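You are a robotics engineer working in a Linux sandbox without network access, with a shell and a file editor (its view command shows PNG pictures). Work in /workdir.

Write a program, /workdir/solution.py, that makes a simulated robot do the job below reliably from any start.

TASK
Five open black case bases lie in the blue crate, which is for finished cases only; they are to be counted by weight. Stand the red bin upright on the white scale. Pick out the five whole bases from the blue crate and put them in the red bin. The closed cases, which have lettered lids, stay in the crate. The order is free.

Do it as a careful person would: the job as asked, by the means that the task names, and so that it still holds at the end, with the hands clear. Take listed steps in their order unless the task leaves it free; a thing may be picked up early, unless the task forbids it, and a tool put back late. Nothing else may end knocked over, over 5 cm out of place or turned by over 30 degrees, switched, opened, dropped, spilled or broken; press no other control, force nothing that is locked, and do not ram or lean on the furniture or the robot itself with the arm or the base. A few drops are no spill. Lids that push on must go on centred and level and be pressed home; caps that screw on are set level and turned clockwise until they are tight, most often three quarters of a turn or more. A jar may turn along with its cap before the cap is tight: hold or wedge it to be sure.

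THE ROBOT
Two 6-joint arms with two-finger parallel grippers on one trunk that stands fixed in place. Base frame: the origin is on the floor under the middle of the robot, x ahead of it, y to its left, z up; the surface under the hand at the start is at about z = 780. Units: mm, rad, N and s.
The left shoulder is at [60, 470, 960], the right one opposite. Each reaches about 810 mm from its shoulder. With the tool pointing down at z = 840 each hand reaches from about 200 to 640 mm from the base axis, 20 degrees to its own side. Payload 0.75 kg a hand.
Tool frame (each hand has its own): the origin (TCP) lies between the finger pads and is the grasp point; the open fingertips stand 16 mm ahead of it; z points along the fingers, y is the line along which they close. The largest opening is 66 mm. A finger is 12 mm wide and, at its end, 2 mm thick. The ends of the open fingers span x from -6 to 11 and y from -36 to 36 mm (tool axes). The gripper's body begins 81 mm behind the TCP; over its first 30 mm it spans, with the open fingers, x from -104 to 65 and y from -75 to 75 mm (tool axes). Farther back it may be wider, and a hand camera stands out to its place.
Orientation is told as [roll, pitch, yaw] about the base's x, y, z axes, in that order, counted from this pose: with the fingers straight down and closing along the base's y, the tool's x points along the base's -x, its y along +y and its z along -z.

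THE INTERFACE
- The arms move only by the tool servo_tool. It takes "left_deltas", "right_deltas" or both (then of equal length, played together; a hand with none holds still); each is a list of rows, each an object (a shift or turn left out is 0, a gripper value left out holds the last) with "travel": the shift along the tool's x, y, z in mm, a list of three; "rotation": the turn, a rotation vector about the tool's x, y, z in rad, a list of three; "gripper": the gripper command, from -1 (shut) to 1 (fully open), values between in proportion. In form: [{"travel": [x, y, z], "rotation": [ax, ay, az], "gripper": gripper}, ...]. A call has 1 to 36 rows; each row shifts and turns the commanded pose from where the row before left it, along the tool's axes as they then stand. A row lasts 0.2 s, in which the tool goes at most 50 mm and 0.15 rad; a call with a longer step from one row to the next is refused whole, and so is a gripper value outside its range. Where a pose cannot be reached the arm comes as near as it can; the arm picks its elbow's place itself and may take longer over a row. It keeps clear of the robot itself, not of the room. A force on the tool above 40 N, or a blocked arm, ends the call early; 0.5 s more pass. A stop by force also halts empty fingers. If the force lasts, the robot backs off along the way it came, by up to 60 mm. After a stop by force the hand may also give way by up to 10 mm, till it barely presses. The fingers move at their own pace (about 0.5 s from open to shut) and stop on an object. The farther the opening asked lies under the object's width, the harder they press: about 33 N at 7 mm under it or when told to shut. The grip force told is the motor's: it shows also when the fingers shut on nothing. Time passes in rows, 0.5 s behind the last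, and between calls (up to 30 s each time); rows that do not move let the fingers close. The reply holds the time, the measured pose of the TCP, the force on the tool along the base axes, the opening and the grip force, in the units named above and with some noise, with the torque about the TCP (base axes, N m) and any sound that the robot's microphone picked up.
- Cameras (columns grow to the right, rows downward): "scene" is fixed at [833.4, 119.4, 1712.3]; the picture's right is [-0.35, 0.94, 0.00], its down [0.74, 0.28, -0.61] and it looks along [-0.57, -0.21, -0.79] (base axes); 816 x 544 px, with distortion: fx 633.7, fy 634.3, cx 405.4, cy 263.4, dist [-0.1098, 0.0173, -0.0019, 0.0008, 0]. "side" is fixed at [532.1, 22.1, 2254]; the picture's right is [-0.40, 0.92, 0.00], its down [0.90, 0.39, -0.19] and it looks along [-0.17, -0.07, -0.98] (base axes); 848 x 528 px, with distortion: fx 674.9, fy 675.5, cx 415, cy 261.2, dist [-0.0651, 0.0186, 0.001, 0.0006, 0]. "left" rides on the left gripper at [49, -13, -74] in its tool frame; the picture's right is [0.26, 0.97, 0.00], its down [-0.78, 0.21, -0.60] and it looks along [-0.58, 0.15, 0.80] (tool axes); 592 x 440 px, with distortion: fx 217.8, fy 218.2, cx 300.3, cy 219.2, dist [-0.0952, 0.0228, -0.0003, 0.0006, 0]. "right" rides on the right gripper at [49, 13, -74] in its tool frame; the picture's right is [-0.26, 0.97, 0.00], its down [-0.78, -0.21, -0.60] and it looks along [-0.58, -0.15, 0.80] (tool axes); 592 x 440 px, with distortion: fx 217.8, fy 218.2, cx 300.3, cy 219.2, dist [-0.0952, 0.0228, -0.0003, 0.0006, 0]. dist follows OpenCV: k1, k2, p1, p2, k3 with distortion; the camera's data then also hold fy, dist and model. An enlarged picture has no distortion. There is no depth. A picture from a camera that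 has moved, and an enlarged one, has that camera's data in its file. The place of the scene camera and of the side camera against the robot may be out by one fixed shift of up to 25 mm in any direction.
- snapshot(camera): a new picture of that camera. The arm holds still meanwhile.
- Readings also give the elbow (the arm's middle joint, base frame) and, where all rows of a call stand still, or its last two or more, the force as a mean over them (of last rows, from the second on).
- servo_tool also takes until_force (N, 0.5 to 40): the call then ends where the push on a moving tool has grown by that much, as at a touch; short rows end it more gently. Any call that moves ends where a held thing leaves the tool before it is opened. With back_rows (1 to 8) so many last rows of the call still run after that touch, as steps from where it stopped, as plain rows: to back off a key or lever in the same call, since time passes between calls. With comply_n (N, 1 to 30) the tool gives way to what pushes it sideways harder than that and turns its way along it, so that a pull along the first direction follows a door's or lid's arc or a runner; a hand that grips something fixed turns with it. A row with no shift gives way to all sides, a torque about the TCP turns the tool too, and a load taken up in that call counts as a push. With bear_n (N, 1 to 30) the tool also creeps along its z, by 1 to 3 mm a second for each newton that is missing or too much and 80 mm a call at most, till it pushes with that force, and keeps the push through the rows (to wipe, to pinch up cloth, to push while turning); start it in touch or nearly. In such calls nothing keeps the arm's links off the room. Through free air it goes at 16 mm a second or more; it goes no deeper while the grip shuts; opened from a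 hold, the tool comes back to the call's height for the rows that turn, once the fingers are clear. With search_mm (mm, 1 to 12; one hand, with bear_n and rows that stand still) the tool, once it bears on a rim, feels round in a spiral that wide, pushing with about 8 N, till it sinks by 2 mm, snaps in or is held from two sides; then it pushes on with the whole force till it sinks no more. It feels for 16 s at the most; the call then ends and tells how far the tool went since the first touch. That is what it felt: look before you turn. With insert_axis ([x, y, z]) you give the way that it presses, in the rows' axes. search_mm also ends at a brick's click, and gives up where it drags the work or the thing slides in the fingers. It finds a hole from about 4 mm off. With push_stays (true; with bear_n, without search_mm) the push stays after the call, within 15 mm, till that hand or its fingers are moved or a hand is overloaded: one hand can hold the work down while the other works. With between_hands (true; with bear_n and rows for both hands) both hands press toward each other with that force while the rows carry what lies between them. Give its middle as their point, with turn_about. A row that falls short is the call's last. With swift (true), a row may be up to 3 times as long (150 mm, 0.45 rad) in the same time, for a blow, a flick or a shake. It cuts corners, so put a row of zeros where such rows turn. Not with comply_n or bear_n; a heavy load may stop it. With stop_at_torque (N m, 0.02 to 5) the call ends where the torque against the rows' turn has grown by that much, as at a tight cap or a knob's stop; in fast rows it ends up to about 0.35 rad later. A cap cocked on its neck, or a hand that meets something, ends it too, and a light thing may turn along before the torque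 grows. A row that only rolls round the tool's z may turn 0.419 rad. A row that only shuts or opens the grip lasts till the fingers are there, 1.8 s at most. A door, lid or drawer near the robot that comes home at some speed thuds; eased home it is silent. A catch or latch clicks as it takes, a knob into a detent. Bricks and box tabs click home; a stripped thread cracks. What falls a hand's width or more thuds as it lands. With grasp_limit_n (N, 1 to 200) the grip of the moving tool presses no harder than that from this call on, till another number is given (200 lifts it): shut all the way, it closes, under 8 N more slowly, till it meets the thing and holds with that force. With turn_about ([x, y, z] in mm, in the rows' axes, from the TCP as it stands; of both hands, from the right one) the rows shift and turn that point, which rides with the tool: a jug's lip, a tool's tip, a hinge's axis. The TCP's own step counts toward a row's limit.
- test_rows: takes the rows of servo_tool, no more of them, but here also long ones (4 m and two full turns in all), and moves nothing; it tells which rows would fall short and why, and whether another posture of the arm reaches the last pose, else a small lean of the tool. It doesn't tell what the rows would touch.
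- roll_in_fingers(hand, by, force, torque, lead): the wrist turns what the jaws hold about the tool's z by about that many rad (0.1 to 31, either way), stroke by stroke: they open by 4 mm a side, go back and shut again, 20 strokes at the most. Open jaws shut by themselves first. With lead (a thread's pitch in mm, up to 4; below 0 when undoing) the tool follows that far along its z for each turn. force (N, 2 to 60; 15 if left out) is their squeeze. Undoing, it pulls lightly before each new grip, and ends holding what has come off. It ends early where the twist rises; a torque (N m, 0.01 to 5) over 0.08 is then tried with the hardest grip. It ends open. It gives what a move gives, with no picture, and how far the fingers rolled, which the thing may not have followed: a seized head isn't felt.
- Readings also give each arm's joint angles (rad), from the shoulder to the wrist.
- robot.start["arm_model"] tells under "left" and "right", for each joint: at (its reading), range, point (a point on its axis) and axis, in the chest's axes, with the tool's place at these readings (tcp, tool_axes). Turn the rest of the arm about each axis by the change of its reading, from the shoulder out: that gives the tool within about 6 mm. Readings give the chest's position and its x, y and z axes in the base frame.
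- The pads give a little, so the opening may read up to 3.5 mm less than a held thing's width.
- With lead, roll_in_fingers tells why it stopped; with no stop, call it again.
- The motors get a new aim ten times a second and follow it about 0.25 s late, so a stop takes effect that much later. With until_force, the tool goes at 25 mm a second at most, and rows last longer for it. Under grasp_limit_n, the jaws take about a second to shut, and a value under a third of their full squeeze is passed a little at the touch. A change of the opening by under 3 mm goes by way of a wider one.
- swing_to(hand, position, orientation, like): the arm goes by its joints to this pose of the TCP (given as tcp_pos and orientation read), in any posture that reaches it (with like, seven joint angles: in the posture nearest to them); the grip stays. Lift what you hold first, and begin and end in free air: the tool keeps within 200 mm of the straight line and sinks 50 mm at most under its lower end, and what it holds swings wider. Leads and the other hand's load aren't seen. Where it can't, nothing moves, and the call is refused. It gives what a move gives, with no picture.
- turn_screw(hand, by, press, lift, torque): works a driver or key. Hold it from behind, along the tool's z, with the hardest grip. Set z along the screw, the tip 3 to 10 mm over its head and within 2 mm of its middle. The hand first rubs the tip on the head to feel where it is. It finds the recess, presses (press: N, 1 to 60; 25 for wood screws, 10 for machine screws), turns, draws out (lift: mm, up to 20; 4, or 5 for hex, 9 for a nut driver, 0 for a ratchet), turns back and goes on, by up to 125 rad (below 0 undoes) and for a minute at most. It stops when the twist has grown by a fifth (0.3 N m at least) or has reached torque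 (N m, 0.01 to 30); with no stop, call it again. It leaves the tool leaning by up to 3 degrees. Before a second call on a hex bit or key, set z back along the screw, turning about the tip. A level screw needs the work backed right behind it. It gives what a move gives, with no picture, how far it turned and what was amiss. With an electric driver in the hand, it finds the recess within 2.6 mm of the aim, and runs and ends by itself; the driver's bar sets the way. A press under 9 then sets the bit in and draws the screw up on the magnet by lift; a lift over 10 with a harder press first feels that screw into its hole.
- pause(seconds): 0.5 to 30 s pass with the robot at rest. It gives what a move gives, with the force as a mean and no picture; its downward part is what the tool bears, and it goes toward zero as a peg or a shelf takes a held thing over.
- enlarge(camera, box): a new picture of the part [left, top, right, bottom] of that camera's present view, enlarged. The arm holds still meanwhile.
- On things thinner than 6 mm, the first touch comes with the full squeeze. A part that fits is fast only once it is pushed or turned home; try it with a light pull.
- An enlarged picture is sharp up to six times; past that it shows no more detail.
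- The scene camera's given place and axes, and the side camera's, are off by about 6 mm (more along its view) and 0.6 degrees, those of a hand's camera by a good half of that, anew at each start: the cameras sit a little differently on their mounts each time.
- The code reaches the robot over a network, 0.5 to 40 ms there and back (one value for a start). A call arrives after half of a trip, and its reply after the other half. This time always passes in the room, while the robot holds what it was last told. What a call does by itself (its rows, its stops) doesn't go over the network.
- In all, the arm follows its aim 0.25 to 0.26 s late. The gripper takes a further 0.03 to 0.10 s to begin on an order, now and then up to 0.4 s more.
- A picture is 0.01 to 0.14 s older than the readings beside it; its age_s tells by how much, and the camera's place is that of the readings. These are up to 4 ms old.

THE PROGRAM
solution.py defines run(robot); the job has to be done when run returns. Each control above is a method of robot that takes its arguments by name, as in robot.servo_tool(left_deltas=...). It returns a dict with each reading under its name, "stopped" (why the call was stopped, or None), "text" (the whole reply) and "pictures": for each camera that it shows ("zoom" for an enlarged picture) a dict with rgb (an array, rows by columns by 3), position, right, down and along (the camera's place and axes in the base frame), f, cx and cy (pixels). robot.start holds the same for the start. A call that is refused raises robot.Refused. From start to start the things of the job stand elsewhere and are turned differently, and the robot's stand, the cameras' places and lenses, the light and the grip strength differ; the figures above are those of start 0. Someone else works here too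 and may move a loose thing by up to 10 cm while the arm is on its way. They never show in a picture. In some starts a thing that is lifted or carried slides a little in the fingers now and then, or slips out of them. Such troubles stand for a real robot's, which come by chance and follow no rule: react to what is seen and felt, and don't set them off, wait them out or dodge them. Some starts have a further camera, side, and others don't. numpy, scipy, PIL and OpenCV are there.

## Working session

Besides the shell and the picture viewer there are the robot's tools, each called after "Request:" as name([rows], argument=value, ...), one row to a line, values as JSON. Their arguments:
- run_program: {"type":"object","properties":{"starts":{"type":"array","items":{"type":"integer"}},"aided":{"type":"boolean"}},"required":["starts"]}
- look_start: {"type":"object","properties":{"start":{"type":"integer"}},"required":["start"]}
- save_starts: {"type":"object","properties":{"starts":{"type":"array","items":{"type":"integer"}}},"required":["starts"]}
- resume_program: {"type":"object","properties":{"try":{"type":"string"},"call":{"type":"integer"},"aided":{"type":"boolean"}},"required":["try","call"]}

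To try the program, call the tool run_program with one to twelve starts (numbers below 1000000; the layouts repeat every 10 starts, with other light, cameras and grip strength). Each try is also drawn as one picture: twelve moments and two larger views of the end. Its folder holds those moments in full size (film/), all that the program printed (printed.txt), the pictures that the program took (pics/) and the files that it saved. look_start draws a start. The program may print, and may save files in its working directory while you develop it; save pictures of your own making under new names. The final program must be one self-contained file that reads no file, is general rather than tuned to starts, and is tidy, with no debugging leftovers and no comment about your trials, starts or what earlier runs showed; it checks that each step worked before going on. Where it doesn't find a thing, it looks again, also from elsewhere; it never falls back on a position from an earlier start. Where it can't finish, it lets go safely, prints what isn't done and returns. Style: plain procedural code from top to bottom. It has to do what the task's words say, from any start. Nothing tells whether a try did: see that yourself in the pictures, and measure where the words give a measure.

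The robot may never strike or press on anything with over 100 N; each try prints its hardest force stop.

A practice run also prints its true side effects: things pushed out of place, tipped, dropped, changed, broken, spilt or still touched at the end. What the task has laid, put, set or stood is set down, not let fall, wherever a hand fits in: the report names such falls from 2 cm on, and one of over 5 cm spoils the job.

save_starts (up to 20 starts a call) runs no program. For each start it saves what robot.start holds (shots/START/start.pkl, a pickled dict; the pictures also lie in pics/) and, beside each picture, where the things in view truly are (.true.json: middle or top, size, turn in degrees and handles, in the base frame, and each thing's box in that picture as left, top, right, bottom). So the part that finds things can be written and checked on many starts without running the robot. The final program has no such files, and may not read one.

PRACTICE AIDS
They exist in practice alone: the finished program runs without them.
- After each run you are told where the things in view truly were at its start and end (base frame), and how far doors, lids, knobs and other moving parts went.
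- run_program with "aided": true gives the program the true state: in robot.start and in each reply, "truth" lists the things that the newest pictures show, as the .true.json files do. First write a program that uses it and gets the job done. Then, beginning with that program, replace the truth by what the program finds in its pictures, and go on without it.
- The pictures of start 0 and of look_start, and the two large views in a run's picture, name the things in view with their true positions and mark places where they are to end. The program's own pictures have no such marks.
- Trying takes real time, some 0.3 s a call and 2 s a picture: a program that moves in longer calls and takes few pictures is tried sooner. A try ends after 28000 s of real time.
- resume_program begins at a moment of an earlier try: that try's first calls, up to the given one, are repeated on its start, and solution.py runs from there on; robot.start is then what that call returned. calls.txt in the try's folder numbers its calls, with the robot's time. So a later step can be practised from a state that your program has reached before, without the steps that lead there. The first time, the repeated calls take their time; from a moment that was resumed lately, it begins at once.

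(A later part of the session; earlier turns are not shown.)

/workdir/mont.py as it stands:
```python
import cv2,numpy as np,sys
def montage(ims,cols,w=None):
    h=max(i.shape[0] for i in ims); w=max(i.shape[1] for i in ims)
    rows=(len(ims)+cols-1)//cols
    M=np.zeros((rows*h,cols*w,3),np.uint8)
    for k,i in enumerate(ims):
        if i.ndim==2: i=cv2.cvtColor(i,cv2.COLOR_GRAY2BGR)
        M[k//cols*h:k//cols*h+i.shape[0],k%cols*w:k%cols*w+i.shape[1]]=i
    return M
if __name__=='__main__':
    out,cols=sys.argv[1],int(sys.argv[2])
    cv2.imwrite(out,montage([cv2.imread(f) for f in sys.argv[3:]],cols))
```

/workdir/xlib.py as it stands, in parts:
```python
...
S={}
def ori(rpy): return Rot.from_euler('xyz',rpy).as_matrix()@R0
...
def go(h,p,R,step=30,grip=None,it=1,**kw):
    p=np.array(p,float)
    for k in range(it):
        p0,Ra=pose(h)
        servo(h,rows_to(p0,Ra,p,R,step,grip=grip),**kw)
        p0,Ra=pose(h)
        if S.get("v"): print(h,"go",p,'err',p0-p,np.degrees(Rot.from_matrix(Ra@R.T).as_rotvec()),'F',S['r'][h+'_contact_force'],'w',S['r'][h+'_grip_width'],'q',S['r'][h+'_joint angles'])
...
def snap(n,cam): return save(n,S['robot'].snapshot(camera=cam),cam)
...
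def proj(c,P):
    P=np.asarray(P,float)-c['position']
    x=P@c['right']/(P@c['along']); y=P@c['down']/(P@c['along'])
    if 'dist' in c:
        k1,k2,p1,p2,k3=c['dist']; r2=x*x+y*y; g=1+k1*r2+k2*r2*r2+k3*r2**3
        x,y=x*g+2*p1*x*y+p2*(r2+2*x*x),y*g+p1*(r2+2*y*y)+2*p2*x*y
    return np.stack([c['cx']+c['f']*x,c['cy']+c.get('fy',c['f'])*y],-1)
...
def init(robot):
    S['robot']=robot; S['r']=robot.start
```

Request:
run_program(starts=[3,4,5], aided=true)

```text
start 3: the program ran to its end; ended at 56 s after 65 calls; force stops 0; side effects: none; picture: runs/005_start3/film.png
truly, at the start (base frame, mm): parts bin middle [372.0, -381.0, 842.0], turned -1.0 degrees; scale pan top [420.0, -92.0, 798.0], turned 0.0 degrees; case base middle [525.0, 90.0, 803.0], turned 0.0 degrees; case base middle [390.0, 209.0, 803.0], turned 0.0 degrees; case base middle [395.0, 90.0, 803.0], turned 0.0 degrees; case base middle [526.0, 211.0, 828.0], turned 3.0 degrees; case base middle [392.0, 308.0, 804.0], turned 3.0 degrees; scale middle [420.0, -110.0, 789.0], turned 0.0 degrees; finished case crate middle [460.0, 200.0, 865.0], turned -90.0 degrees; scale tare button middle [475.0, -196.0, 799.0], slid to -0.0 (shut 0.0, open 2.0); ribbed case lid middle [516.0, 221.0, 806.0], turned 2.0 degrees; card case middle [516.0, 221.0, 803.0], turned 2.0 degrees; ribbed case lid middle [516.0, 314.0, 831.0], turned 1.0 degrees; card case middle [516.0, 314.0, 829.0], turned 1.0 degrees; ribbed case lid middle [517.0, 315.0, 806.0], turned -1.0 degrees
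truly, at the end (base frame, mm): parts bin middle [372.0, -381.0, 842.0], turned -1.0 degrees; scale pan top [420.0, -92.0, 798.0], turned 0.0 degrees; case base middle [525.0, 90.0, 803.0], turned 0.0 degrees; case base middle [390.0, 209.0, 803.0], turned 0.0 degrees; case base middle [395.0, 90.0, 803.0], turned 0.0 degrees; case base middle [526.0, 211.0, 828.0], turned 3.0 degrees; case base middle [392.0, 308.0, 804.0], turned 3.0 degrees; finished case crate middle [460.0, 200.0, 865.0], turned -90.0 degrees; ribbed case lid middle [516.0, 221.0, 806.0], turned 2.0 degrees; card case middle [516.0, 221.0, 803.0], turned 2.0 degrees; ribbed case lid middle [516.0, 314.0, 831.0], turned 1.0 degrees; card case middle [516.0, 314.0, 829.0], turned 1.0 degrees; ribbed case lid middle [517.0, 315.0, 806.0], turned -1.0 degrees; card case middle [517.0, 315.0, 804.0], turned -1.0 degrees; scale middle [420.0, -110.0, 789.0], turned 0.0 degrees; scale tare button middle [475.0, -196.0, 799.0], slid to -0.0 (shut 0.0, open 2.0)
truly, parts that move: scale tare button slides from 0 (shut) to 2 (open) mm: -0 at the start, -0 to -0 on the way, -0 at the end

start 4: the program ran to its end; ended at 58 s after 65 calls; force stops 0; side effects: none; picture: runs/005_start4/film.png
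truly, at the start (base frame, mm): parts bin middle [361.0, -402.0, 842.0], turned 12.0 degrees; scale pan top [370.0, -92.0, 798.0], turned 0.0 degrees; case base middle [475.0, 90.0, 803.0], turned 0.0 degrees; case base middle [340.0, 209.0, 803.0], turned 0.0 degrees; case base middle [345.0, 90.0, 803.0], turned 0.0 degrees; case base middle [476.0, 211.0, 828.0], turned 3.0 degrees; case base middle [342.0, 308.0, 804.0], turned 3.0 degrees; finished case crate middle [410.0, 200.0, 865.0], turned -90.0 degrees; scale middle [370.0, -110.0, 789.0], turned 0.0 degrees; scale tare button middle [425.0, -196.0, 799.0], slid to -0.0 (shut 0.0, open 2.0); ribbed case lid middle [466.0, 221.0, 806.0], turned 2.0 degrees; ribbed case lid middle [466.0, 314.0, 831.0], turned 1.0 degrees; card case middle [466.0, 221.0, 803.0], turned 2.0 degrees; card case middle [466.0, 314.0, 829.0], turned 1.0 degrees; ribbed case lid middle [467.0, 315.0, 806.0], turned -1.0 degrees; card case middle [466.0, 315.0, 804.0], turned -1.0 degrees
truly, at the end (base frame, mm): parts bin middle [361.0, -402.0, 842.0], turned 12.0 degrees; scale pan top [370.0, -92.0, 798.0], turned 0.0 degrees; case base middle [475.0, 90.0, 803.0], turned 0.0 degrees; case base middle [340.0, 209.0, 803.0], turned 0.0 degrees; case base middle [345.0, 90.0, 803.0], turned 0.0 degrees; case base middle [476.0, 211.0, 828.0], turned 3.0 degrees; case base middle [342.0, 308.0, 804.0], turned 3.0 degrees; finished case crate middle [410.0, 200.0, 865.0], turned -90.0 degrees; ribbed case lid middle [466.0, 221.0, 806.0], turned 2.0 degrees; card case middle [466.0, 221.0, 803.0], turned 2.0 degrees; scale middle [370.0, -110.0, 789.0], turned 0.0 degrees; ribbed case lid middle [466.0, 314.0, 831.0],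 turned 1.0 degrees; card case middle [466.0, 314.0, 829.0], turned 1.0 degrees; ribbed case lid middle [467.0, 315.0, 806.0], turned -1.0 degrees; card case middle [466.0, 315.0, 804.0], turned -1.0 degrees; scale tare button middle [425.0, -196.0, 799.0], slid to -0.0 (shut 0.0, open 2.0)
truly, parts that move: scale tare button slides from 0 (shut) to 2 (open) mm: -0 at the start, -0 to -0 on the way, -0 at the end

start 5: the program ran to its end; ended at 59 s after 65 calls; force stops 0; side effects: none; picture: runs/005_start5/film.png
truly, at the start (base frame, mm): parts bin middle [375.0, -409.0, 842.0], turned 82.0 degrees; scale pan top [370.0, -42.0, 798.0], turned 0.0 degrees; case base middle [475.0, 140.0, 803.0], turned 0.0 degrees; case base middle [340.0, 259.0, 803.0], turned 0.0 degrees; case base middle [345.0, 140.0, 803.0], turned 0.0 degrees; case base middle [476.0, 261.0, 828.0], turned 3.0 degrees; case base middle [342.0, 358.0, 804.0], turned 3.0 degrees; scale middle [370.0, -60.0, 789.0], turned 0.0 degrees; finished case crate middle [410.0, 250.0, 865.0], turned -90.0 degrees; scale tare button middle [425.0, -146.0, 799.0], slid to -0.0 (shut 0.0, open 2.0); ribbed case lid middle [466.0, 271.0, 806.0], turned 2.0 degrees; card case middle [466.0, 271.0, 803.0], turned 2.0 degrees; ribbed case lid middle [466.0, 364.0, 831.0], turned 1.0 degrees; card case middle [466.0, 364.0, 829.0], turned 1.0 degrees; ribbed case lid middle [467.0, 365.0, 806.0], turned -1.0 degrees; card case middle [466.0, 365.0, 804.0], turned -1.0 degrees
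truly, at the end (base frame, mm): parts bin middle [375.0, -409.0, 842.0], turned 82.0 degrees; scale pan top [370.0, -42.0, 798.0], turned 0.0 degrees; case base middle [475.0, 140.0, 803.0], turned 0.0 degrees; case base middle [340.0, 259.0, 803.0], turned 0.0 degrees; case base middle [345.0, 140.0, 803.0], turned 0.0 degrees; case base middle [476.0, 261.0, 828.0], turned 3.0 degrees; case base middle [342.0, 358.0, 804.0], turned 3.0 degrees; finished case crate middle [410.0, 250.0, 865.0], turned -90.0 degrees; ribbed case lid middle [466.0, 271.0, 806.0], turned 2.0 degrees; scale middle [370.0, -60.0, 789.0], turned 0.0 degrees; ribbed case lid middle [466.0, 364.0, 831.0], turned 1.0 degrees; card case middle [466.0, 364.0, 829.0], turned 1.0 degrees; ribbed case lid middle [467.0, 365.0, 806.0], turned -1.0 degrees; card case middle [466.0, 365.0, 804.0], turned -1.0 degrees; scale tare button middle [425.0, -146.0, 799.0], slid to -0.0 (shut 0.0, open 2.0); teal bottle cap middle [720.0, 350.0, 996.0], turned -90.0 degrees
truly, parts that move: scale tare button slides from 0 (shut) to 2 (open) mm: -0 at the start, -0 to -0 on the way, -0 at the end
```

```bash
cd /workdir; cat > ov.py <<'E'
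from xlib import *
from mont import montage
ims=[]
for s,ks in((3,[0,5,9,17]),(4,[2,12,22,29]),(5,[3,7,14,19])):
  for k in ks:
    d=pickle.load(open(f'runs/005_start{s}/L{k:02d}.pkl','rb')); c=d['pic']
    cr={3:(460,200),4:(410,200),5:(410,250)}[s]
    im=(255*(c['rgb'][...,::-1]/255.)**0.7).astype(np.uint8).copy()
    C=np.array([[1,1],[1,-1],[-1,-1],[-1,1],[1,1]])*[150,200]+cr
    P=np.concatenate([np.linspace(C[i],C[i+1],60) for i in range(4)]); P=np.c_[P,np.full(len(P),950)]
    ok=(P-c['position'])@c['along']>0.45*np.linalg.norm(P-c['position'],axis=1)
    for u in proj(c,P[ok]): cv2.circle(im,tuple(int(x) for x in u),1,(0,255,0),-1)
    ims.append(im)
cv2.imwrite('v/a.png',montage(ims,3))
E
python3 ov.py
```

```text
(no output)
```

View /workdir/v/a.png

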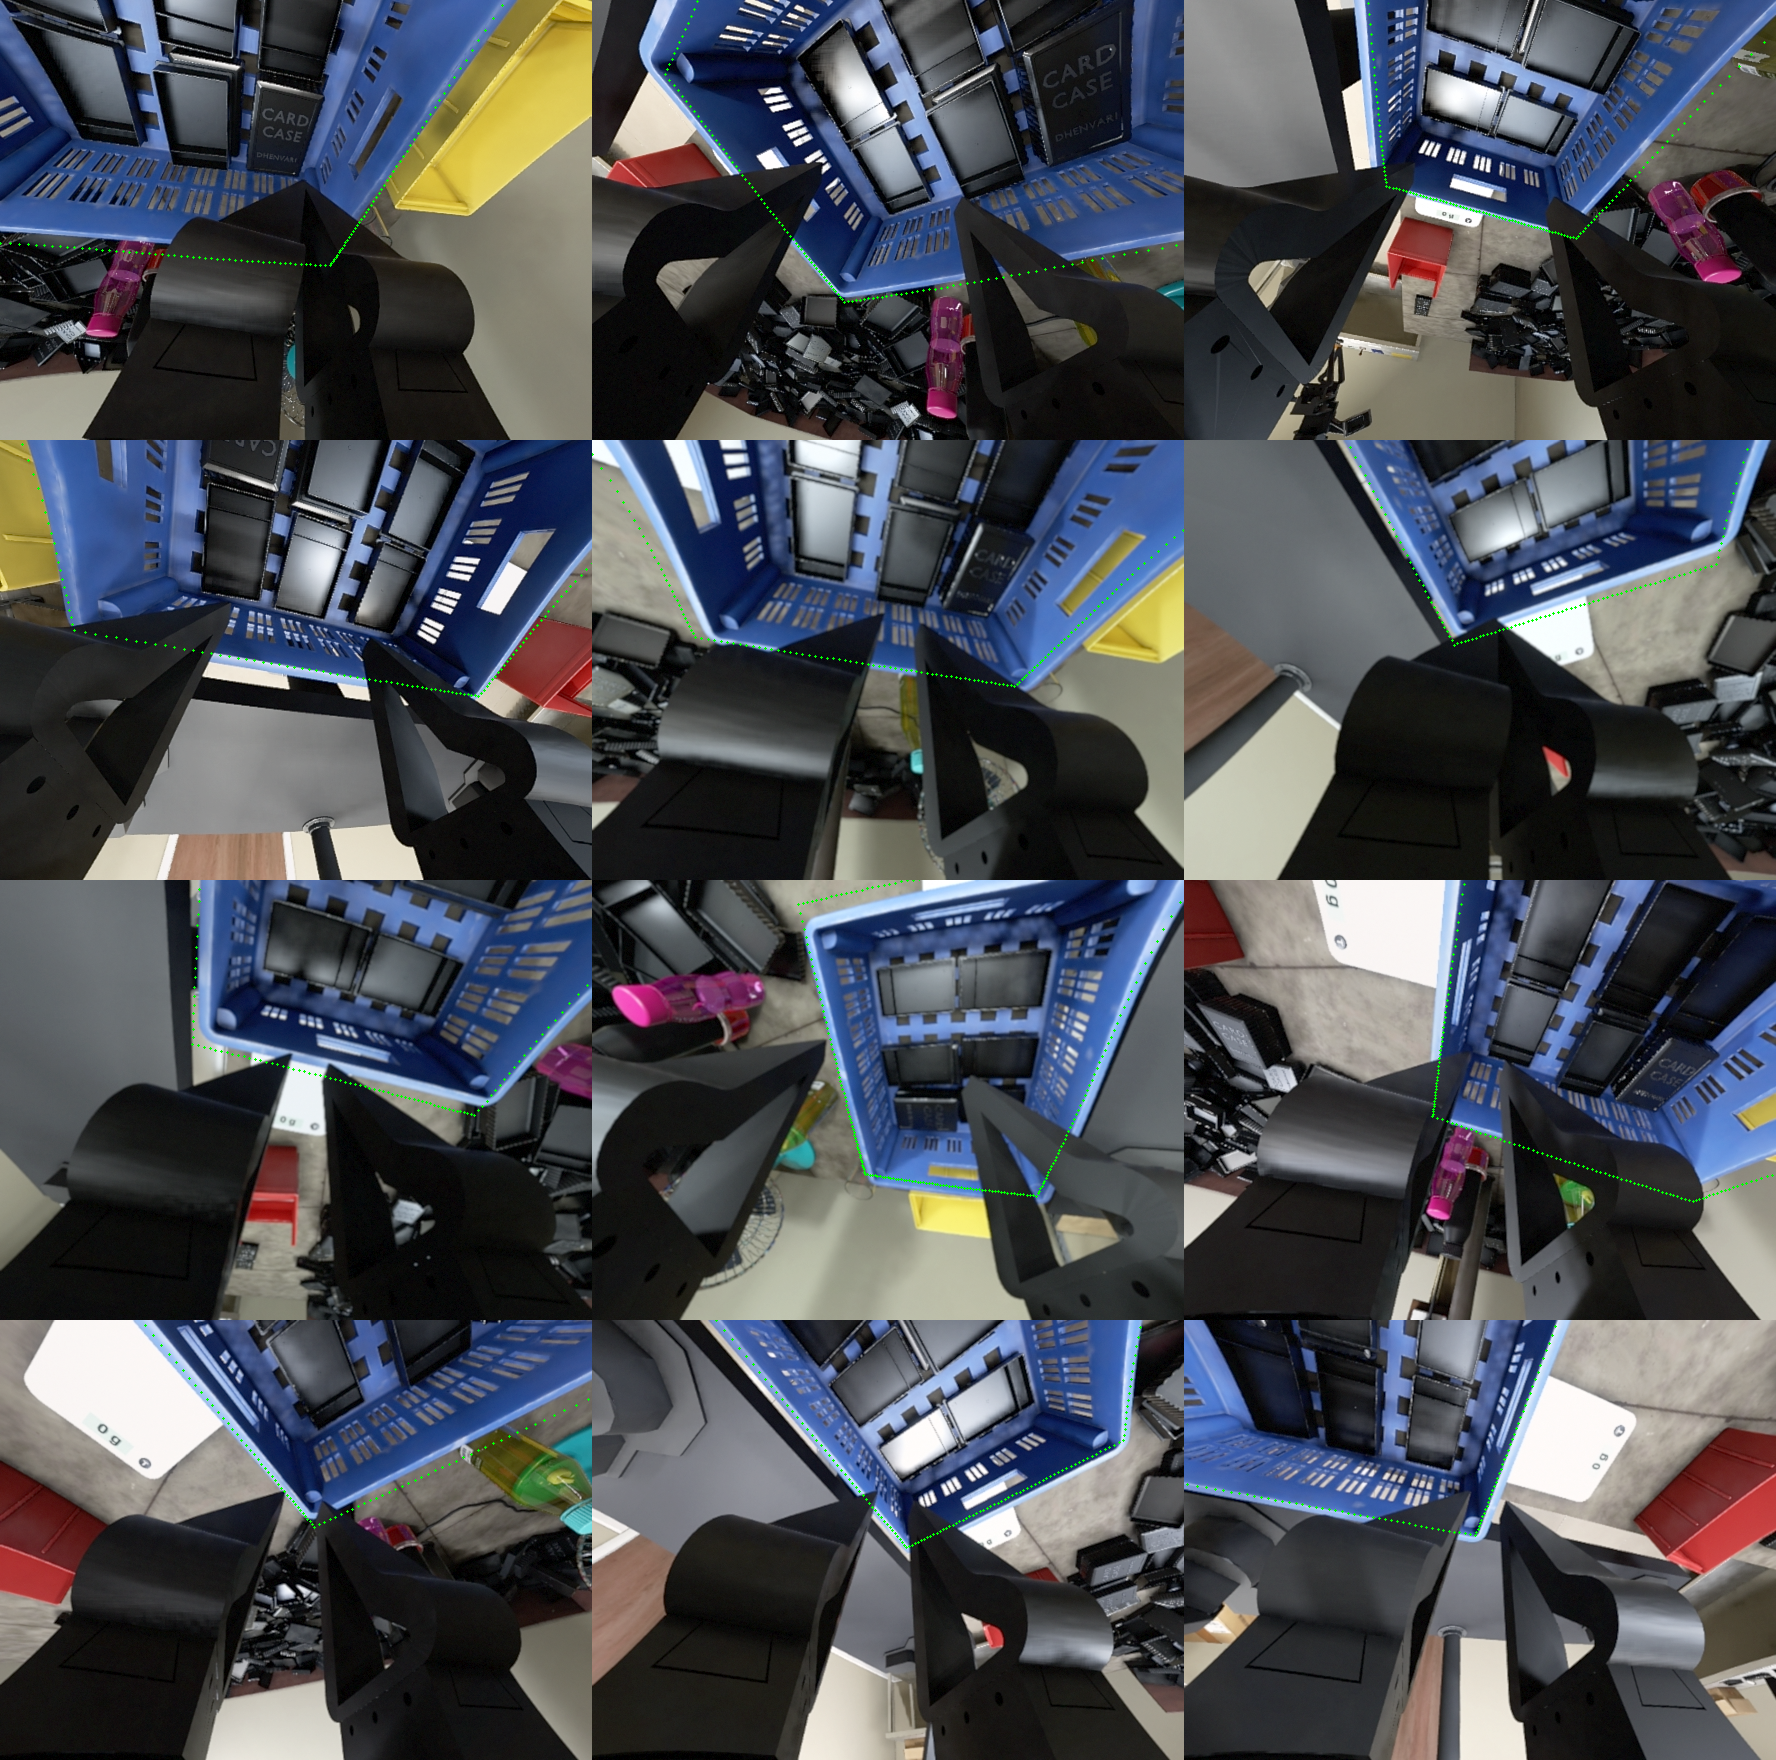

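```bash
cd /workdir; cat > e1.py <<'E'
from xlib import *
from scipy.ndimage import map_coordinates, gaussian_filter
from scipy.optimize import least_squares
from scipy.spatial import ConvexHull
def rrect(a,b,r,n=5):
    P=[]
    for k,(sx,sy) in enumerate(((1,1),(-1,1),(-1,-1),(1,-1))):
        for t in np.linspace(0,np.pi/2,n)+k*np.pi/2: P.append([sx*(a-r)+r*np.cos(t),sy*(b-r)+r*np.sin(t)])
    return np.array(P)
def ring(a,b,r,z): P=rrect(a,b,r); return np.c_[P,np.full(len(P),z)]
def crate_model(f=5,r=15): return np.concatenate([ring(150-f*(1-np.cos(t)),200-f*(1-np.cos(t)),r,950-f+f*np.sin(t)) for t in np.radians([0,22,45,68,90])]+[ring(150,200,r,780)])
def blue(rgb):
    f=cv2.GaussianBlur(rgb.astype(np.float32),(0,0),0.7); r,g,b=f[...,0],f[...,1],f[...,2]
    return np.clip((b-0.6*r-0.4*g)/45,0,1)
def moved(c,d):
    c=dict(c); Rr=Rot.from_rotvec(d[3:6]).as_matrix(); c['position']=c['position']+d[:3]
    for k in('right','down','along'): c[k]=Rr@c[k]
    return c
def outline(c,V,step=6):
    # silhouette edges of the convex body V
    H=ConvexHull(V); face=(H.equations[:,:3]@c['position']+H.equations[:,3])>0
    P=[];T=[]
    cen=V.mean(0)
    for i in np.nonzero(face)[0]:
        for k,j in enumerate(H.neighbors[i]):
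            if not face[j]:
                a,b=V[np.delete(H.simplices[i],k)]
                if np.cross(b-a,a-c['position'])@(cen-a)<0: a,b=b,a
                L=np.linalg.norm(b-a); n=max(1,int(L/step))
                for t in (np.arange(n)+.5)/n: P.append(a+t*(b-a)); T.append((b-a)/L)
    return np.array(P),np.array(T)
def match(c,F,P,T,rad):
    d=P-c['position']; ok=d@c['along']>0.42*np.linalg.norm(d,axis=1); P,T=P[ok],T[ok]
    u=proj(c,P); t=proj(c,P+T*.5)-u; t/=np.linalg.norm(t,axis=1)[:,None]; n=np.c_[t[:,1],-t[:,0]]
    s=np.arange(-rad-3,rad+3.01,0.5); X=u[:,None]+s[None,:,None]*n[:,None]
    v=map_coordinates(F,[X[...,1],X[...,0]],order=1,cval=np.nan)
    return P,u,n,s,v
def edges(c,F,V,rad,G):
    P,T=outline(c,V); P,u,n,s,v=match(c,F,P,T,rad)
    if ((proj(c,P+0.02*(V.mean(0)-P))-u)*n).sum(1).mean()<0: n=-n; v=v[:,::-1]
    g=np.nan_to_num(v[:,8:]-v[:,:-8]); ss=s[4:-4]
    k=np.argmax(g*(1-0.3*abs(ss)/rad),1); gm=g[np.arange(len(k)),k]
    w=np.clip(g-0.5*gm[:,None],0,None)*(abs(ss[None]-ss[k][:,None])<3); off=(w*ss).sum(1)/(w.sum(1)+1e-9)
    q=u+off[:,None]*n; qi=np.clip(np.round(q-3*n).astype(int),0,[F.shape[1]-1,F.shape[0]-1])
    ok=(gm>0.45)&(G[qi[:,1],qi[:,0]])
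    return P[ok],q[ok],n[ok]
def fit(c,V,G):
    F=blue(c['rgb']); d=np.zeros(6)
    for rad in (30,20,10,5,3):
        P,q,n=edges(moved(c,d),F,V,rad,G)
        f=lambda x: np.r_[((proj(moved(c,x),P)-q)*n).sum(1),x[:3]/15,x[3:]/0.06]
        r=least_squares(f,d,loss='cauchy',f_scale=rad/4,x_scale=[1,1,1,.005,.005,.005]); d=r.x
    return d,P,q,n,r
def fingers(w):
    G=np.ones((440,592),np.uint8); s=w/66
    l=np.array([305-75*s,178-17*s]); r=np.array([310+62*s,180+20*s])
    cv2.fillPoly(G,[np.int32([l+[8,-8],l+[-110-120*s,22],l+[-190-120*s,70],[0,350-150*s],[0,440],[310-120*s,440]]),np.int32([r+[-10,-10],r+[160+60*s,70],[592,380-100*s],[592,440],[300+70*s,440]])],0)
    return G>0
CR={3:(460,200),4:(410,200),5:(410,250)}
if __name__=='__main__':
  from mont import montage
  out={};ims=[]
  for s in CR:
    V=crate_model()+[*CR[s],0]
    for k in range(32):
        D=pickle.load(open(f'runs/005_start{s}/L{k:02d}.pkl','rb')); c=D['pic']; G=fingers(D['left_grip_width'])
        d,P,q,n,r=fit(c,V,G); sd=np.sqrt(np.diag(np.linalg.inv(r.jac.T@r.jac)))
        out[s,k]=(d,P,q,n)
        if s==4: print(k,np.array(D['left_joint angles'])[[0,1,3,4,5,6]],d[:3].round(1),np.degrees(d[3:]).round(1),len(P),np.median(abs(r.fun)).round(2),sd[:3].max().round(1))
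        if k%8==s: 
            im=(255*(c['rgb'][...,::-1]/255.)**0.7).astype(np.uint8).copy(); im[~G]//=2
            for u in q: cv2.circle(im,tuple(int(round(x)) for x in u),1,(0,0,255),-1)
            for u in proj(moved(c,d),P): im[int(np.clip(round(u[1]),0,439)),int(np.clip(round(u[0]),0,591))]=(0,255,0)
            ims.append(im)
  pickle.dump(out,open('e1.pkl','wb')); cv2.imwrite('v/a.png',montage(ims[::2],3))
E
python3 e1.py
```

```text
0 [ 0.59  0.04  1.66 -0.22  1.44  0.62] [-0.  -2.3 -7.1] [-1.7  0.5  0.2] 36 0.14 13.5
1 [ 0.65 -0.11  1.73 -0.17  1.28  0.67] [-2.6 -8.  -3.2] [-1.1  0.3 -0.4] 68 0.16 3.9
2 [ 0.73  0.34  1.12 -0.16  1.61  0.72] [-1.4  1.5 -5.8] [-2.2  0.4 -1.7] 56 0.14 4.1
3 [ 0.92  0.44  0.97 -0.03  1.48  0.92] [ 1.6 -1.6 -4.5] [-1.5  1.  -1.4] 32 0.12 12.2
4 [0.83 0.8  0.28 0.07 2.01 0.5 ] [-2.2 -0.4 -2.2] [-2.5 -0.2 -1.7] 43 0.1 13.9
5 [ 0.55  0.47  1.04  0.28  1.71 -0.22] [-3.9 -5.  -7.3] [-2.2 -0.8 -0.5] 63 0.24 2.3
6 [0.82 0.77 0.27 0.06 2.11 0.04] [ 0.7 -0.8 -7.4] [-2.7 -0.2 -2. ] 63 0.19 9.9
7 [ 0.9   0.58  0.78 -0.16  1.62  0.07] [-6.4 -0.1 -6.9] [-1.2  0.5 -1.4] 56 0.14 19.4
8 [ 0.4   0.17  1.29  0.22  1.69 -1.14] [ 1.1  2.5 -8.9] [-1.9 -0.3 -0.6] 67 0.07 15.2
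9 [ 0.63  0.25  1.08  0.24  1.74 -0.9 ] [ -2.6 -10.4  -9.9] [-1.4 -0.6 -1. ] 88 0.13 2.5
10 [ 0.63  0.18  1.48 -0.19  1.4  -0.92] [-2.4 -5.5 -9.1] [-1.7  0.3 -0.8] 45 0.07 8.6
11 [ 0.75 -0.1   1.53 -0.16  1.75 -0.85] [ 4.4 -8.8 -6.4] [-1.1  1.6 -0.8] 102 0.12 2.6
12 [ 0.95  0.69  0.34  0.01  2.17 -1.24] [ -8.3  -7.6 -14.1] [-0.9 -0.9 -1.6] 77 0.13 4.1
13 [ 0.95  0.73  0.29  0.03  2.21 -1.28] [ -1.7  -5.4 -11.4] [-1.1  0.2 -1.9] 85 0.27 10.8
14 [ 0.83  0.18  1.2   0.06  1.72 -1.55] [ -5.6  -4.5 -12.4] [-1.9 -0.1 -0.9] 83 0.25 2.5
15 [ 0.79  0.11  1.23  0.03  1.96 -1.61] [-1.2 -1.9  2.3] [-0.9 -0.4 -0.7] 58 0.16 14.3
16 [ 0.74  0.72  0.26  0.22  2.09 -2.19] [ 2.3 -0.6 -1.6] [-2.2 -0.8 -1.8] 63 0.09 13.8
17 [ 0.67 -0.2   1.93  0.01  1.27 -2.43] [-1.4 -2.  -6.3] [-1.7 -0.6 -0.5] 51 0.11 5.2
18 [ 0.81  0.39  1.06  0.07  1.36 -2.3 ] [ 0.3 -0.6 -4.8] [-1.1 -0.4 -1.3] 43 0.12 11.1
19 [ 0.88  0.76  0.32  0.12  1.96 -2.17] [ 1.9 -2.2 -0.9] [-2.5 -0.7 -1.9] 50 0.1 13.5
20 [ 0.83  0.77  0.27  0.07  2.1  -1.55] [-10.7  -0.4 -11.2] [-2.3 -1.6 -1.2] 69 0.06 4.9
21 [ 0.89  0.24  1.38 -0.26  1.58 -0.68] [ -5.   -5.5 -12.7] [-1.3  0.2 -1. ] 69 0.13 2.6
22 [ 0.99  0.83  0.28 -0.03  2.1  -0.58] [ 1.5 -3.3 -8.7] [-1.3  0.9 -2.1] 65 0.25 5.0
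23 [ 0.95  0.27  1.26 -0.07  1.64 -0.62] [-0.1 -6.5 -8.2] [-0.8  1.3 -0.9] 45 0.24 9.7
24 [0.48 0.06 1.38 0.08 1.58 0.47] [ -4.4  10.1 -11. ] [-4.1 -0.7 -1.2] 78 0.13 7.0
25 [ 0.96  0.43  1.02 -0.04  1.46  0.97] [ 0.4 -3.4 -4. ] [-1.1  1.1 -1.1] 70 0.21 14.4
26 [0.76 0.35 0.93 0.   2.02 0.76] [  1.6 -12.1  -9.8] [-0.7  0.7 -1.8] 111 0.19 5.4
27 [ 0.66  0.42  0.7  -0.06  1.97  0.63] [ 0.1  3.8 -6.6] [-2.5  0.4 -2.2] 83 0.29 3.7
28 [0.81 0.03 1.66 0.13 1.26 1.98] [ 2.5  0.2 -4.2] [-1.7  0.1 -0.3] 46 0.24 15.0
29 [ 0.82  0.58  0.54 -0.13  1.81  1.98] [-9.2 -0.1 -9.1] [-1.6 -1.6 -2. ] 143 0.2 3.0
30 [ 0.78  0.62  0.71 -0.26  1.71  1.93] [-2.4  2.6 -6.2] [-1.8 -0.1 -2. ] 43 0.1 9.3
31 [0.74 0.84 0.26 0.22 1.99 2.04] [-1.7 -1.6 -2.9] [-2.2 -1.3 -1.5] 97 0.34 8.6
```

View /workdir/v/a.png

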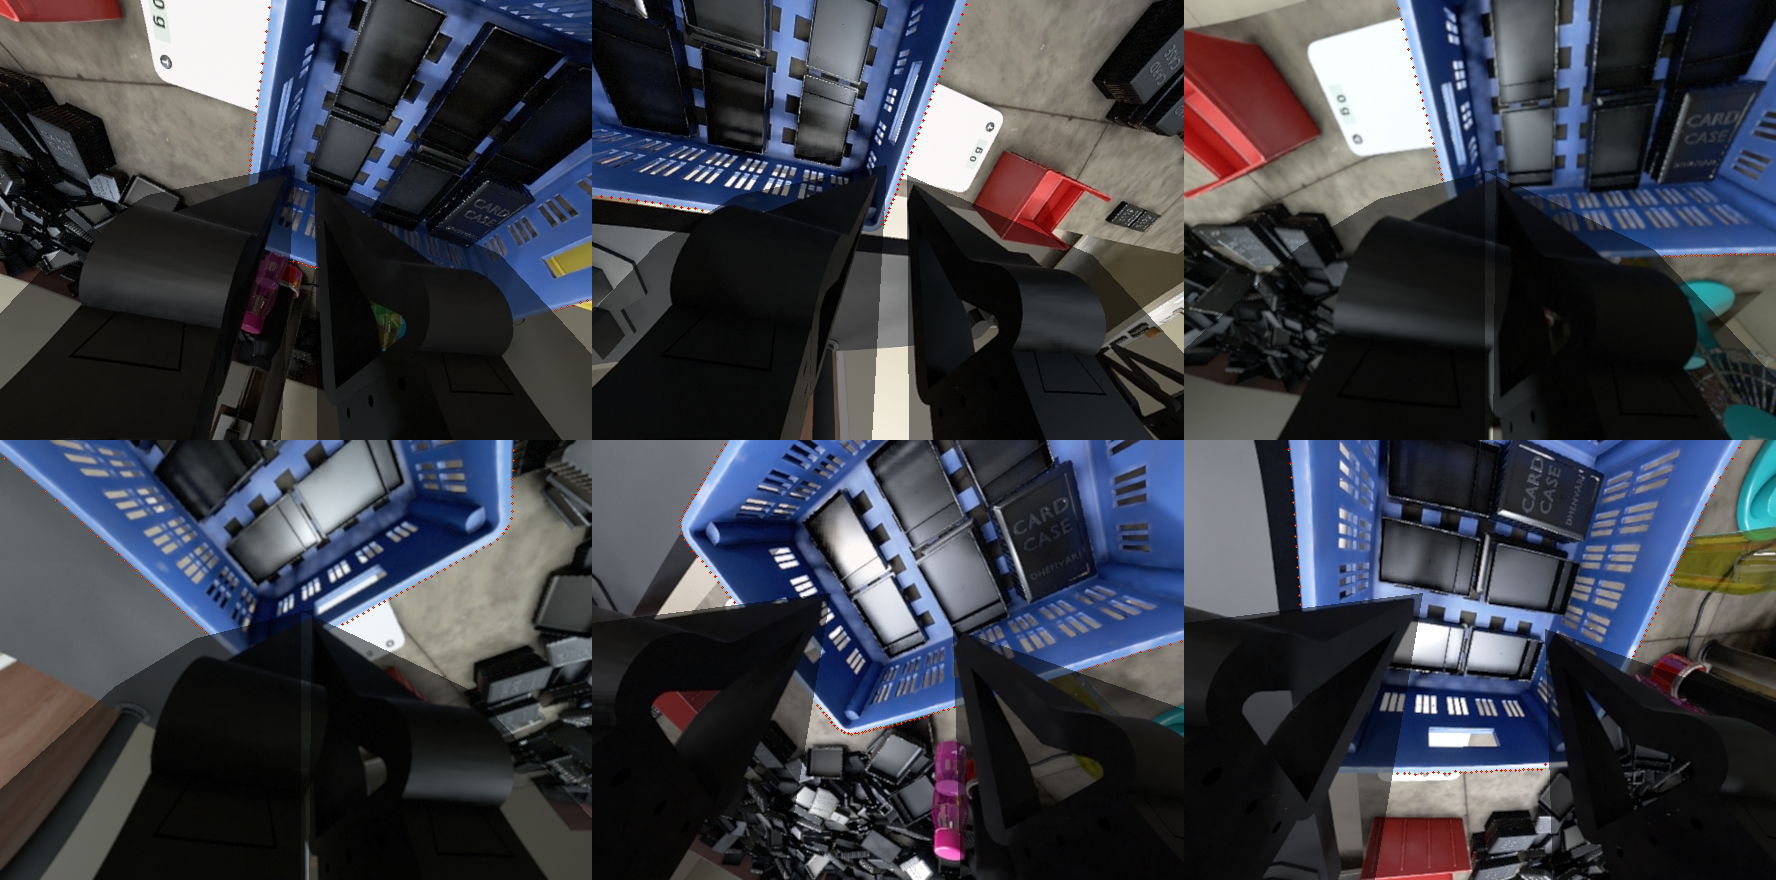

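```bash
cd /workdir; cat > e2.py <<'E'
from e1 import *
import sys
E1=pickle.load(open('e1.pkl','rb'))
J=[0,1,3,4,5,6]
def chain(m,q):
    R=np.eye(3);t=np.zeros(3);A=[];P=[]
    for j in J:
        a=np.array(m['axis'][j]);a/=np.linalg.norm(a);p=np.array(m['point'][j])
        A.append(R@a);P.append(R@p+t+[0,0,960])
        Rj=Rot.from_rotvec(a*(q[j]-m['at'][j])).as_matrix(); t=t+R@(p-Rj@p); R=R@Rj
    return np.array(A),np.array(P),R@m['tcp']+t+[0,0,960],R@np.array(m['tool_axes']).T
def grav(A,P,tcp,R):
    ms=[(0.79,P[1]*.3+P[2]*.7),(0.32,P[2]*.5+P[3]*.5),(0.41,P[3]*.4+P[4]*.6),(0.12,(P[4]+P[5])/2),(0.6,tcp+R@[-24,0,-95])]
    return np.array([sum(np.cross((c-P[j])/1000,[0,0,-9.81*m])@A[j] for i,(m,c) in enumerate(ms) if i+1>=j) for j in range(6)])
for s in CR:
    m=pickle.load(open(f'shots/{s}/start.pkl','rb'))['arm_model']['left']
    L=[];qp=np.array(m['at'])
    for k in range(32):
        D=pickle.load(open(f'runs/005_start{s}/L{k:02d}.pkl','rb')); q=np.array(D['left_joint angles']); A,P,tcp,R=chain(m,q)
        Rr=ori(D['left_orientation'])
        L.append((D['pic'],A,P,tcp,Rr,grav(A,P,tcp,R),np.sign(q-qp)[J],E1[s,k],np.r_[tcp-D['left_tcp_pos'],np.degrees(Rot.from_matrix(R@Rr.T).as_rotvec())])); qp=q
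    print('fk err',np.abs([l[-1] for l in L]).max(0),'tau sd',np.std([l[5] for l in L],0),np.mean([l[5] for l in L],0))
    def cam(x,l,mode):
        c,A,P,tcp,R,tau,sg,_,_=l
        dq=x[:6]+(x[6:12]*tau if mode>0 else 0)+(x[18:24]*sg if mode==2 else 0)+(x[18:24]*np.tanh(tau/.05) if mode==3 else 0)
        w=dq@A; v=(dq[:,None]*np.cross(A,c['position']-P)).sum(0)
        return moved(c,np.r_[v+R@x[12:15]*1000,w+R@x[15:18]])
    for mode in (0,1,2,3):
        def f(x):
            return np.concatenate([((proj(cam(x,l,mode),l[7][1])-l[7][2])*l[7][3]).sum(1) for l in L]+[x[:12]/0.03,x[12:15]/.002,x[15:18]/0.004,x[18:]/0.01])
        r=least_squares(f,np.zeros(24),loss='soft_l1'); x=r.x
        print(s,mode,'med',np.median(abs(r.fun)).round(2),'90%',np.percentile(abs(r.fun),90).round(2),'off',np.degrees(x[:6]),'comp',np.degrees(x[6:12]),'mnt',x[12:15]*1000,np.degrees(x[15:18]),'bl',np.degrees(x[18:]))
E
python3 e2.py
```

```text
fk err [0.52 0.72 0.7  0.16 0.13 0.13] tau sd [0.   1.08 0.26 0.15 0.1  0.02] [ 0.    7.06  3.35 -0.02  0.09  0.  ]
3 0 med 2.39 90% 11.63 off [ 1.88 -1.76  3.92 -2.91 -4.96  2.51] comp [-0.  0.  0.  0.  0.  0.] mnt [ 7.31  0.5  -3.25] [ 0.03 -0.6   0.21] bl [0. 0. 0. 0. 0. 0.]
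3 1 med 2.16 90% 10.77 off [ 1.96 -1.81 -8.55 -3.   -2.98  2.72] comp [-0.    0.15  2.88 -0.63 -1.49  6.42] mnt [7.85 0.39 1.74] [ 0.07 -0.86  0.12] bl [0. 0. 0. 0. 0. 0.]
3 2 med 2.28 90% 10.63 off [ 1.64 -1.29 -8.11 -2.72 -1.89  2.74] comp [0.   0.16 2.24 0.48 1.18 3.2 ] mnt [7.54 0.55 3.97] [ 0.17 -0.89  0.11] bl [-0.05 -0.02  0.35  0.08 -0.16 -0.16]
3 3 med 2.14 90% 9.76 off [  1.96  -1.78 -10.11  -3.02  -3.09   2.65] comp [-0.    0.15  3.42  2.63 -5.11  0.12] mnt [7.81 1.98 2.13] [ 0.37 -0.85  0.09] bl [ 0.   -0.14 -0.2  -0.58  0.53  0.57]
fk err [0.47 0.62 0.67 0.18 0.14 0.16] tau sd [0.   1.34 0.25 0.15 0.09 0.02] [ 0.    6.59  3.38 -0.01  0.09  0.  ]
4 0 med 1.04 90% 2.52 off [-0.52  0.41  0.54  1.89 -1.59 -1.75] comp [ 0.  0.  0.  0. -0.  0.] mnt [ 0.96 -1.29  1.99] [ 0.14 -0.33  0.04] bl [0. 0. 0. 0. 0. 0.]
4 1 med 0.87 90% 2.25 off [-0.46 -0.89  1.62  1.84 -1.82 -1.65] comp [-0.    0.09 -0.19  0.52  1.74  7.49] mnt [-0.2  -1.69  5.31] [ 0.1  -0.24  0.05] bl [0. 0. 0. 0. 0. 0.]
4 2 med 0.82 90% 2.34 off [-0.47 -0.96  1.5   1.84 -1.72 -1.62] comp [-0.    0.09 -0.18  0.58  1.48  8.96] mnt [-0.39 -1.75  6.1 ] [ 0.12 -0.2   0.04] bl [-0.02 -0.05 -0.07 -0.02 -0.09 -0.1 ]
4 3 med 0.83 90% 2.23 off [-0.5  -0.77  1.52  1.87 -1.86 -1.69] comp [ 0.    0.09 -0.19  1.5   1.21  0.13] mnt [-0.12 -1.53  4.87] [ 0.14 -0.24  0.03] bl [ 0.   -0.08  0.13 -0.18  0.06  0.48]
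fk err [0.78 0.57 0.7  0.16 0.16 0.18] tau sd [0.   1.39 0.19 0.15 0.11 0.02] [ 0.    6.02  3.45 -0.02  0.08  0.  ]
5 0 med 1.76 90% 8.98 off [-0.2   1.93 -0.79 -1.43  0.95 -1.13] comp [ 0. -0.  0. -0.  0.  0.] mnt [ 1.48  0.98 -5.29] [ 0.03 -0.25  0.12] bl [0. 0. 0. 0. 0. 0.]
5 1 med 1.25 90% 6.82 off [-0.2   2.45  3.57 -1.42  2.06 -1.05] comp [ 0.   -0.19 -1.64  2.85  6.92  6.  ] mnt [-0.05  2.02  5.78] [ 0.26 -0.55  0.  ] bl [0. 0. 0. 0. 0. 0.]
5 2 med 1.46 90% 5.3 off [-0.05  4.28  9.07 -1.55  1.1  -0.97] comp [-0.   -0.45 -2.98  2.    7.62  6.13] mnt [-1.5   2.49 -0.89] [ 0.37 -0.2  -0.07] bl [-0.2   0.22 -0.09 -0.08  0.06 -0.33]
5 3 med 1.27 90% 6.62 off [-0.2   2.28  3.56 -1.42  2.01 -1.05] comp [-0.   -0.19 -1.67  3.1   6.98 -0.76] mnt [0.03 2.   5.55] [ 0.27 -0.54  0.01] bl [ 0.    0.16  0.18 -0.06 -0.02  0.5 ]
```

```bash
cd /workdir; cat > e3.py <<'E'
exec(open('e2.py').read().split('    for mode in')[0]+'''
    if s!=int(sys.argv[1]): continue
    def f(x):
        return np.concatenate([((proj(cam(x,l,1),l[7][1])-l[7][2])*l[7][3]).sum(1) for l in L]+[x[:12]/0.03,x[12:15]/.002,x[15:18]/0.004,x[18:]/0.01])
    x=least_squares(f,np.zeros(24),loss='cauchy').x
    for k,l in enumerate(L):
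        e=((proj(cam(x,l,1),l[7][1])-l[7][2])*l[7][3]).sum(1); e0=((proj(moved(l[0],l[7][0]),l[7][1])-l[7][2])*l[7][3]).sum(1)
        D=pickle.load(open(f'runs/005_start{s}/L{k:02d}.pkl','rb'))
        print(k,np.array(D['left_joint angles'])[J],l[7][0][:3].round(1),np.degrees(l[7][0][3:]).round(1),len(e),np.median(abs(e)).round(1),np.median(abs(e0)).round(2),l[5][3:])
''')
E
python3 e3.py 3
```

```text
fk err [0.52 0.72 0.7  0.16 0.13 0.13] tau sd [0.   1.08 0.26 0.15 0.1  0.02] [ 0.    7.06  3.35 -0.02  0.09  0.  ]
0 [ 0.52  0.15  1.49 -0.2   1.45  0.54] [ 3.3 -1.1 -9.3] [ 0.8 -3.5  0.6] 43 0.6 0.1 [ 0.2   0.15 -0.02]
1 [ 0.56  0.06  1.56 -0.14  1.3   0.58] [-6.5 -8.9 -2.3] [ 0.9 -3.6  0.6] 58 0.3 0.17 [ 0.17  0.26 -0.  ]
2 [ 0.67  0.53  0.81 -0.17  1.71  0.64] [-6.5 -6.  -4.1] [ 0.1 -3.7  0.8] 61 0.4 0.13 [ 0.19  0.17 -0.01]
3 [ 0.84  0.53  0.88 -0.    1.51  0.85] [ 4. -5.  4.] [-0.6 -0.8  0.4] 33 0.2 0.09 [0.11 0.24 0.02]
4 [0.78 0.82 0.24 0.07 2.   0.52] [-7.  -8.9  4.1] [-1.7 -4.5  2.4] 51 8.3 0.09 [0.02 0.18 0.01]
5 [ 0.5   0.67  0.69  0.29  1.86 -0.22] [-9.1 19.7  1.1] [-0.3 -1.8  0.1] 57 0.6 0.16 [-0.22  0.09  0.04]
6 [ 0.66  0.83  0.25  0.15  2.1  -0.07] [-1.8 -4.7  5.2] [-1.9 -4.6  1.7] 60 14.2 0.14 [-0.09  0.12  0.02]
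7 [ 0.84  0.54  0.8  -0.15  1.59  0.01] [ -3.3   6.8 -16.9] [ 1.5  0.8 -0.3] 53 25.2 0.11 [ 0.1   0.28 -0.02]
8 [ 0.35  0.35  1.02  0.22  1.81 -1.17] [ 4.5 -0.2 -4.7] [ 1.9 -1.3  1.9] 72 0.6 0.13 [-0.27  0.03  0.02]
9 [ 0.56  0.47  0.75  0.25  1.87 -0.93] [-1.6 -3.  -6.2] [ 0.5 -2.5  1.8] 92 1.0 0.16 [-0.26  0.12  0.01]
10 [ 0.57  0.32  1.28 -0.18  1.45 -0.99] [-2.9 -7.8 -0.6] [ 0.6 -3.6  0.4] 43 0.3 0.04 [ 0.    0.14 -0.02]
11 [ 0.66  0.03  1.35 -0.17  1.77 -0.94] [ 1.2 -5.8  0.9] [ 0.5 -3.2  1.3] 107 1.6 0.12 [ 0.    0.07 -0.01]
12 [ 0.87  0.75  0.27 -0.    2.21 -1.31] [-9.4 -7.   8.4] [-2.3 -5.8  2.4] 81 14.6 0.11 [-0.12 -0.02  0.01]
13 [ 0.87  0.75  0.28  0.01  2.2  -1.32] [-5.2 -5.4 -2. ] [-0.4 -3.4  2.1] 100 0.2 0.16 [-0.12 -0.02  0.01]
14 [ 0.74  0.32  0.99  0.06  1.8  -1.64] [ -5.3  -2.5 -14.8] [ 1.9 -1.7  1.7] 83 16.5 0.13 [-0.17  0.02 -0.01]
15 [ 0.7   0.25  1.03  0.01  2.01 -1.7 ] [-2.2 -9.4  0.6] [ 1.2 -4.   1.7] 67 0.3 0.14 [-0.14 -0.12  0.02]
16 [ 0.68  0.72  0.28  0.18  2.14 -2.15] [  1.3 -27.5   1.7] [ 0.3 -3.1  0.6] 72 8.9 0.06 [-0.18 -0.07 -0.01]
17 [ 0.58 -0.07  1.79  0.04  1.25 -2.53] [-1.7 -3.   1.8] [ 0.2 -3.5  0.8] 58 0.9 0.18 [-0.11  0.   -0.02]
18 [ 0.73  0.4   1.05  0.09  1.36 -2.37] [ 2.2 -6.1  3.3] [ 0.1 -2.4  0.9] 40 0.3 0.11 [-0.16  0.13 -0.04]
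19 [ 0.8   0.78  0.31  0.12  1.94 -2.25] [  3.2 -21.6  -1.8] [-0.7 -1.2  0.7] 49 12.2 0.13 [-0.16 -0.01 -0.02]
20 [ 0.79  0.79  0.23  0.1   1.99 -2.12] [ 3.  -4.2 -0.3] [ 0.9 -2.1  2.5] 53 6.3 0.05 [-0.15  0.01 -0.02]
21 [ 0.81  0.37  1.22 -0.26  1.59 -0.78] [-6.8 -9.  -2.8] [-0.2 -4.5  0.4] 75 1.0 0.12 [ 0.08  0.07 -0.02]
22 [ 0.9   0.85  0.24 -0.08  2.11 -0.7 ] [ 1.6 -4.9  3.2] [-0.8 -2.   1.8] 55 1.9 0.15 [-0.04  0.07 -0.  ]
23 [ 0.87  0.41  1.05 -0.07  1.71 -0.71] [ 1.4  0.  -1.4] [ 0.5 -1.2  0.9] 50 8.2 0.2 [-0.04  0.09 -0.01]
24 [0.42 0.22 1.18 0.1  1.63 0.42] [-7.3 -0.9 -7.7] [ 0.6 -3.3  1.6] 81 0.5 0.07 [-0.01  0.21  0.02]
25 [ 0.88  0.5   0.91 -0.03  1.5   0.89] [ 4.7 -5.2  4.1] [-0.8 -0.9  0.7] 72 0.4 0.14 [0.13 0.24 0.02]
26 [ 0.69  0.53  0.58 -0.    2.16  0.69] [-6.4 -4.2 -5.8] [-0.  -3.7  2.2] 112 0.5 0.13 [ 0.08  0.02 -0.01]
27 [ 0.65  0.67  0.32 -0.03  2.21  0.62] [-6.  -2.7  3.4] [-1.5 -4.9  2.3] 94 8.3 0.17 [ 0.09  0.07 -0.01]
28 [0.72 0.14 1.51 0.14 1.32 1.89] [2.4 0.  4.2] [ 0.2 -1.7  0.8] 51 2.5 0.16 [0.04 0.06 0.01]
29 [ 0.76  0.67  0.39 -0.13  1.87  1.91] [ -3.7 -10.8   9.4] [-1.5 -4.4  2.2] 146 3.2 0.25 [0.19 0.09 0.03]
30 [ 0.72  0.63  0.71 -0.25  1.7   1.88] [ 3.2  1.3 -1.9] [-0.3 -2.2  0.7] 43 0.6 0.07 [0.29 0.03 0.03]
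31 [0.69 0.84 0.25 0.12 2.   1.93] [ -5.2 -10.9  13.1] [-1.3 -5.5  2.2] 104 14.3 0.12 [ 0.06 -0.01  0.  ]
fk err [0.47 0.62 0.67 0.18 0.14 0.16] tau sd [0.   1.34 0.25 0.15 0.09 0.02] [ 0.    6.59  3.38 -0.01  0.09  0.  ]
fk err [0.78 0.57 0.7  0.16 0.16 0.18] tau sd [0.   1.39 0.19 0.15 0.11 0.02] [ 0.    6.02  3.45 -0.02  0.08  0.  ]
```

```bash
cd /workdir; cat xlib.py - > solution.py <<'E'
def run(robot):
    init(robot)
    T={t['name']:t for t in robot.start['truth']}
    cr=np.array(T['finished case crate']['centre'])
    go('right',[250,-380,1120],ori([0,0,0]))
    rng=np.random.default_rng(2)
    k=0
    for yaw,dx,dy in ((0,-40,0),(-1.57,0,-80),(-1.57,-30,-120),(-3.1,-60,0)):
        p=np.array([cr[0]+dx,cr[1]+dy,1100.]); R=ori([0,0,yaw])
        ax=np.array([-(p[1]-470),p[0]-60,0]); ax/=np.linalg.norm(ax); rad=np.cross(ax,[0,0,1])
        for dp,dr in (([0,0,40],0*ax),([0,0,-40],0*ax),(0*ax,.25*ax),(0*ax,-.25*ax),(0*ax,.25*rad),(0*ax,-.25*rad),(-60*rad,0*ax),(60*ax,0*ax)):
            go('left',p+dp,Rot.from_rotvec(dr).as_matrix()@R)
            go('left',p,R)
            if k%4==0: snap(f'M{k:02d}','left')
            S['r']=robot.pause(seconds=1)
            snap(f'L{k:02d}','left'); k+=1
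E
cat > e4.py <<'E'
from e1 import *
import sys,glob
s=int(sys.argv[2]); V=crate_model()+[*CR[s],0]
for f in sorted(glob.glob(sys.argv[1]+'/[LM]*.pkl'),key=lambda f:(f[-6:],-ord(f[-7]))):
    D=pickle.load(open(f,'rb')); c=D['pic']; d,P,q,n,r=fit(c,V,fingers(66)); sd=np.sqrt(np.diag(np.linalg.inv(r.jac.T@r.jac)))
    print(f[-7:-4],np.array(D['left_joint angles'])[[0,1,3,4,5,6]],d[:3].round(1),np.degrees(d[3:]).round(1),len(P),sd[:3].max().round(1))
E
```

```text
(no output)
```

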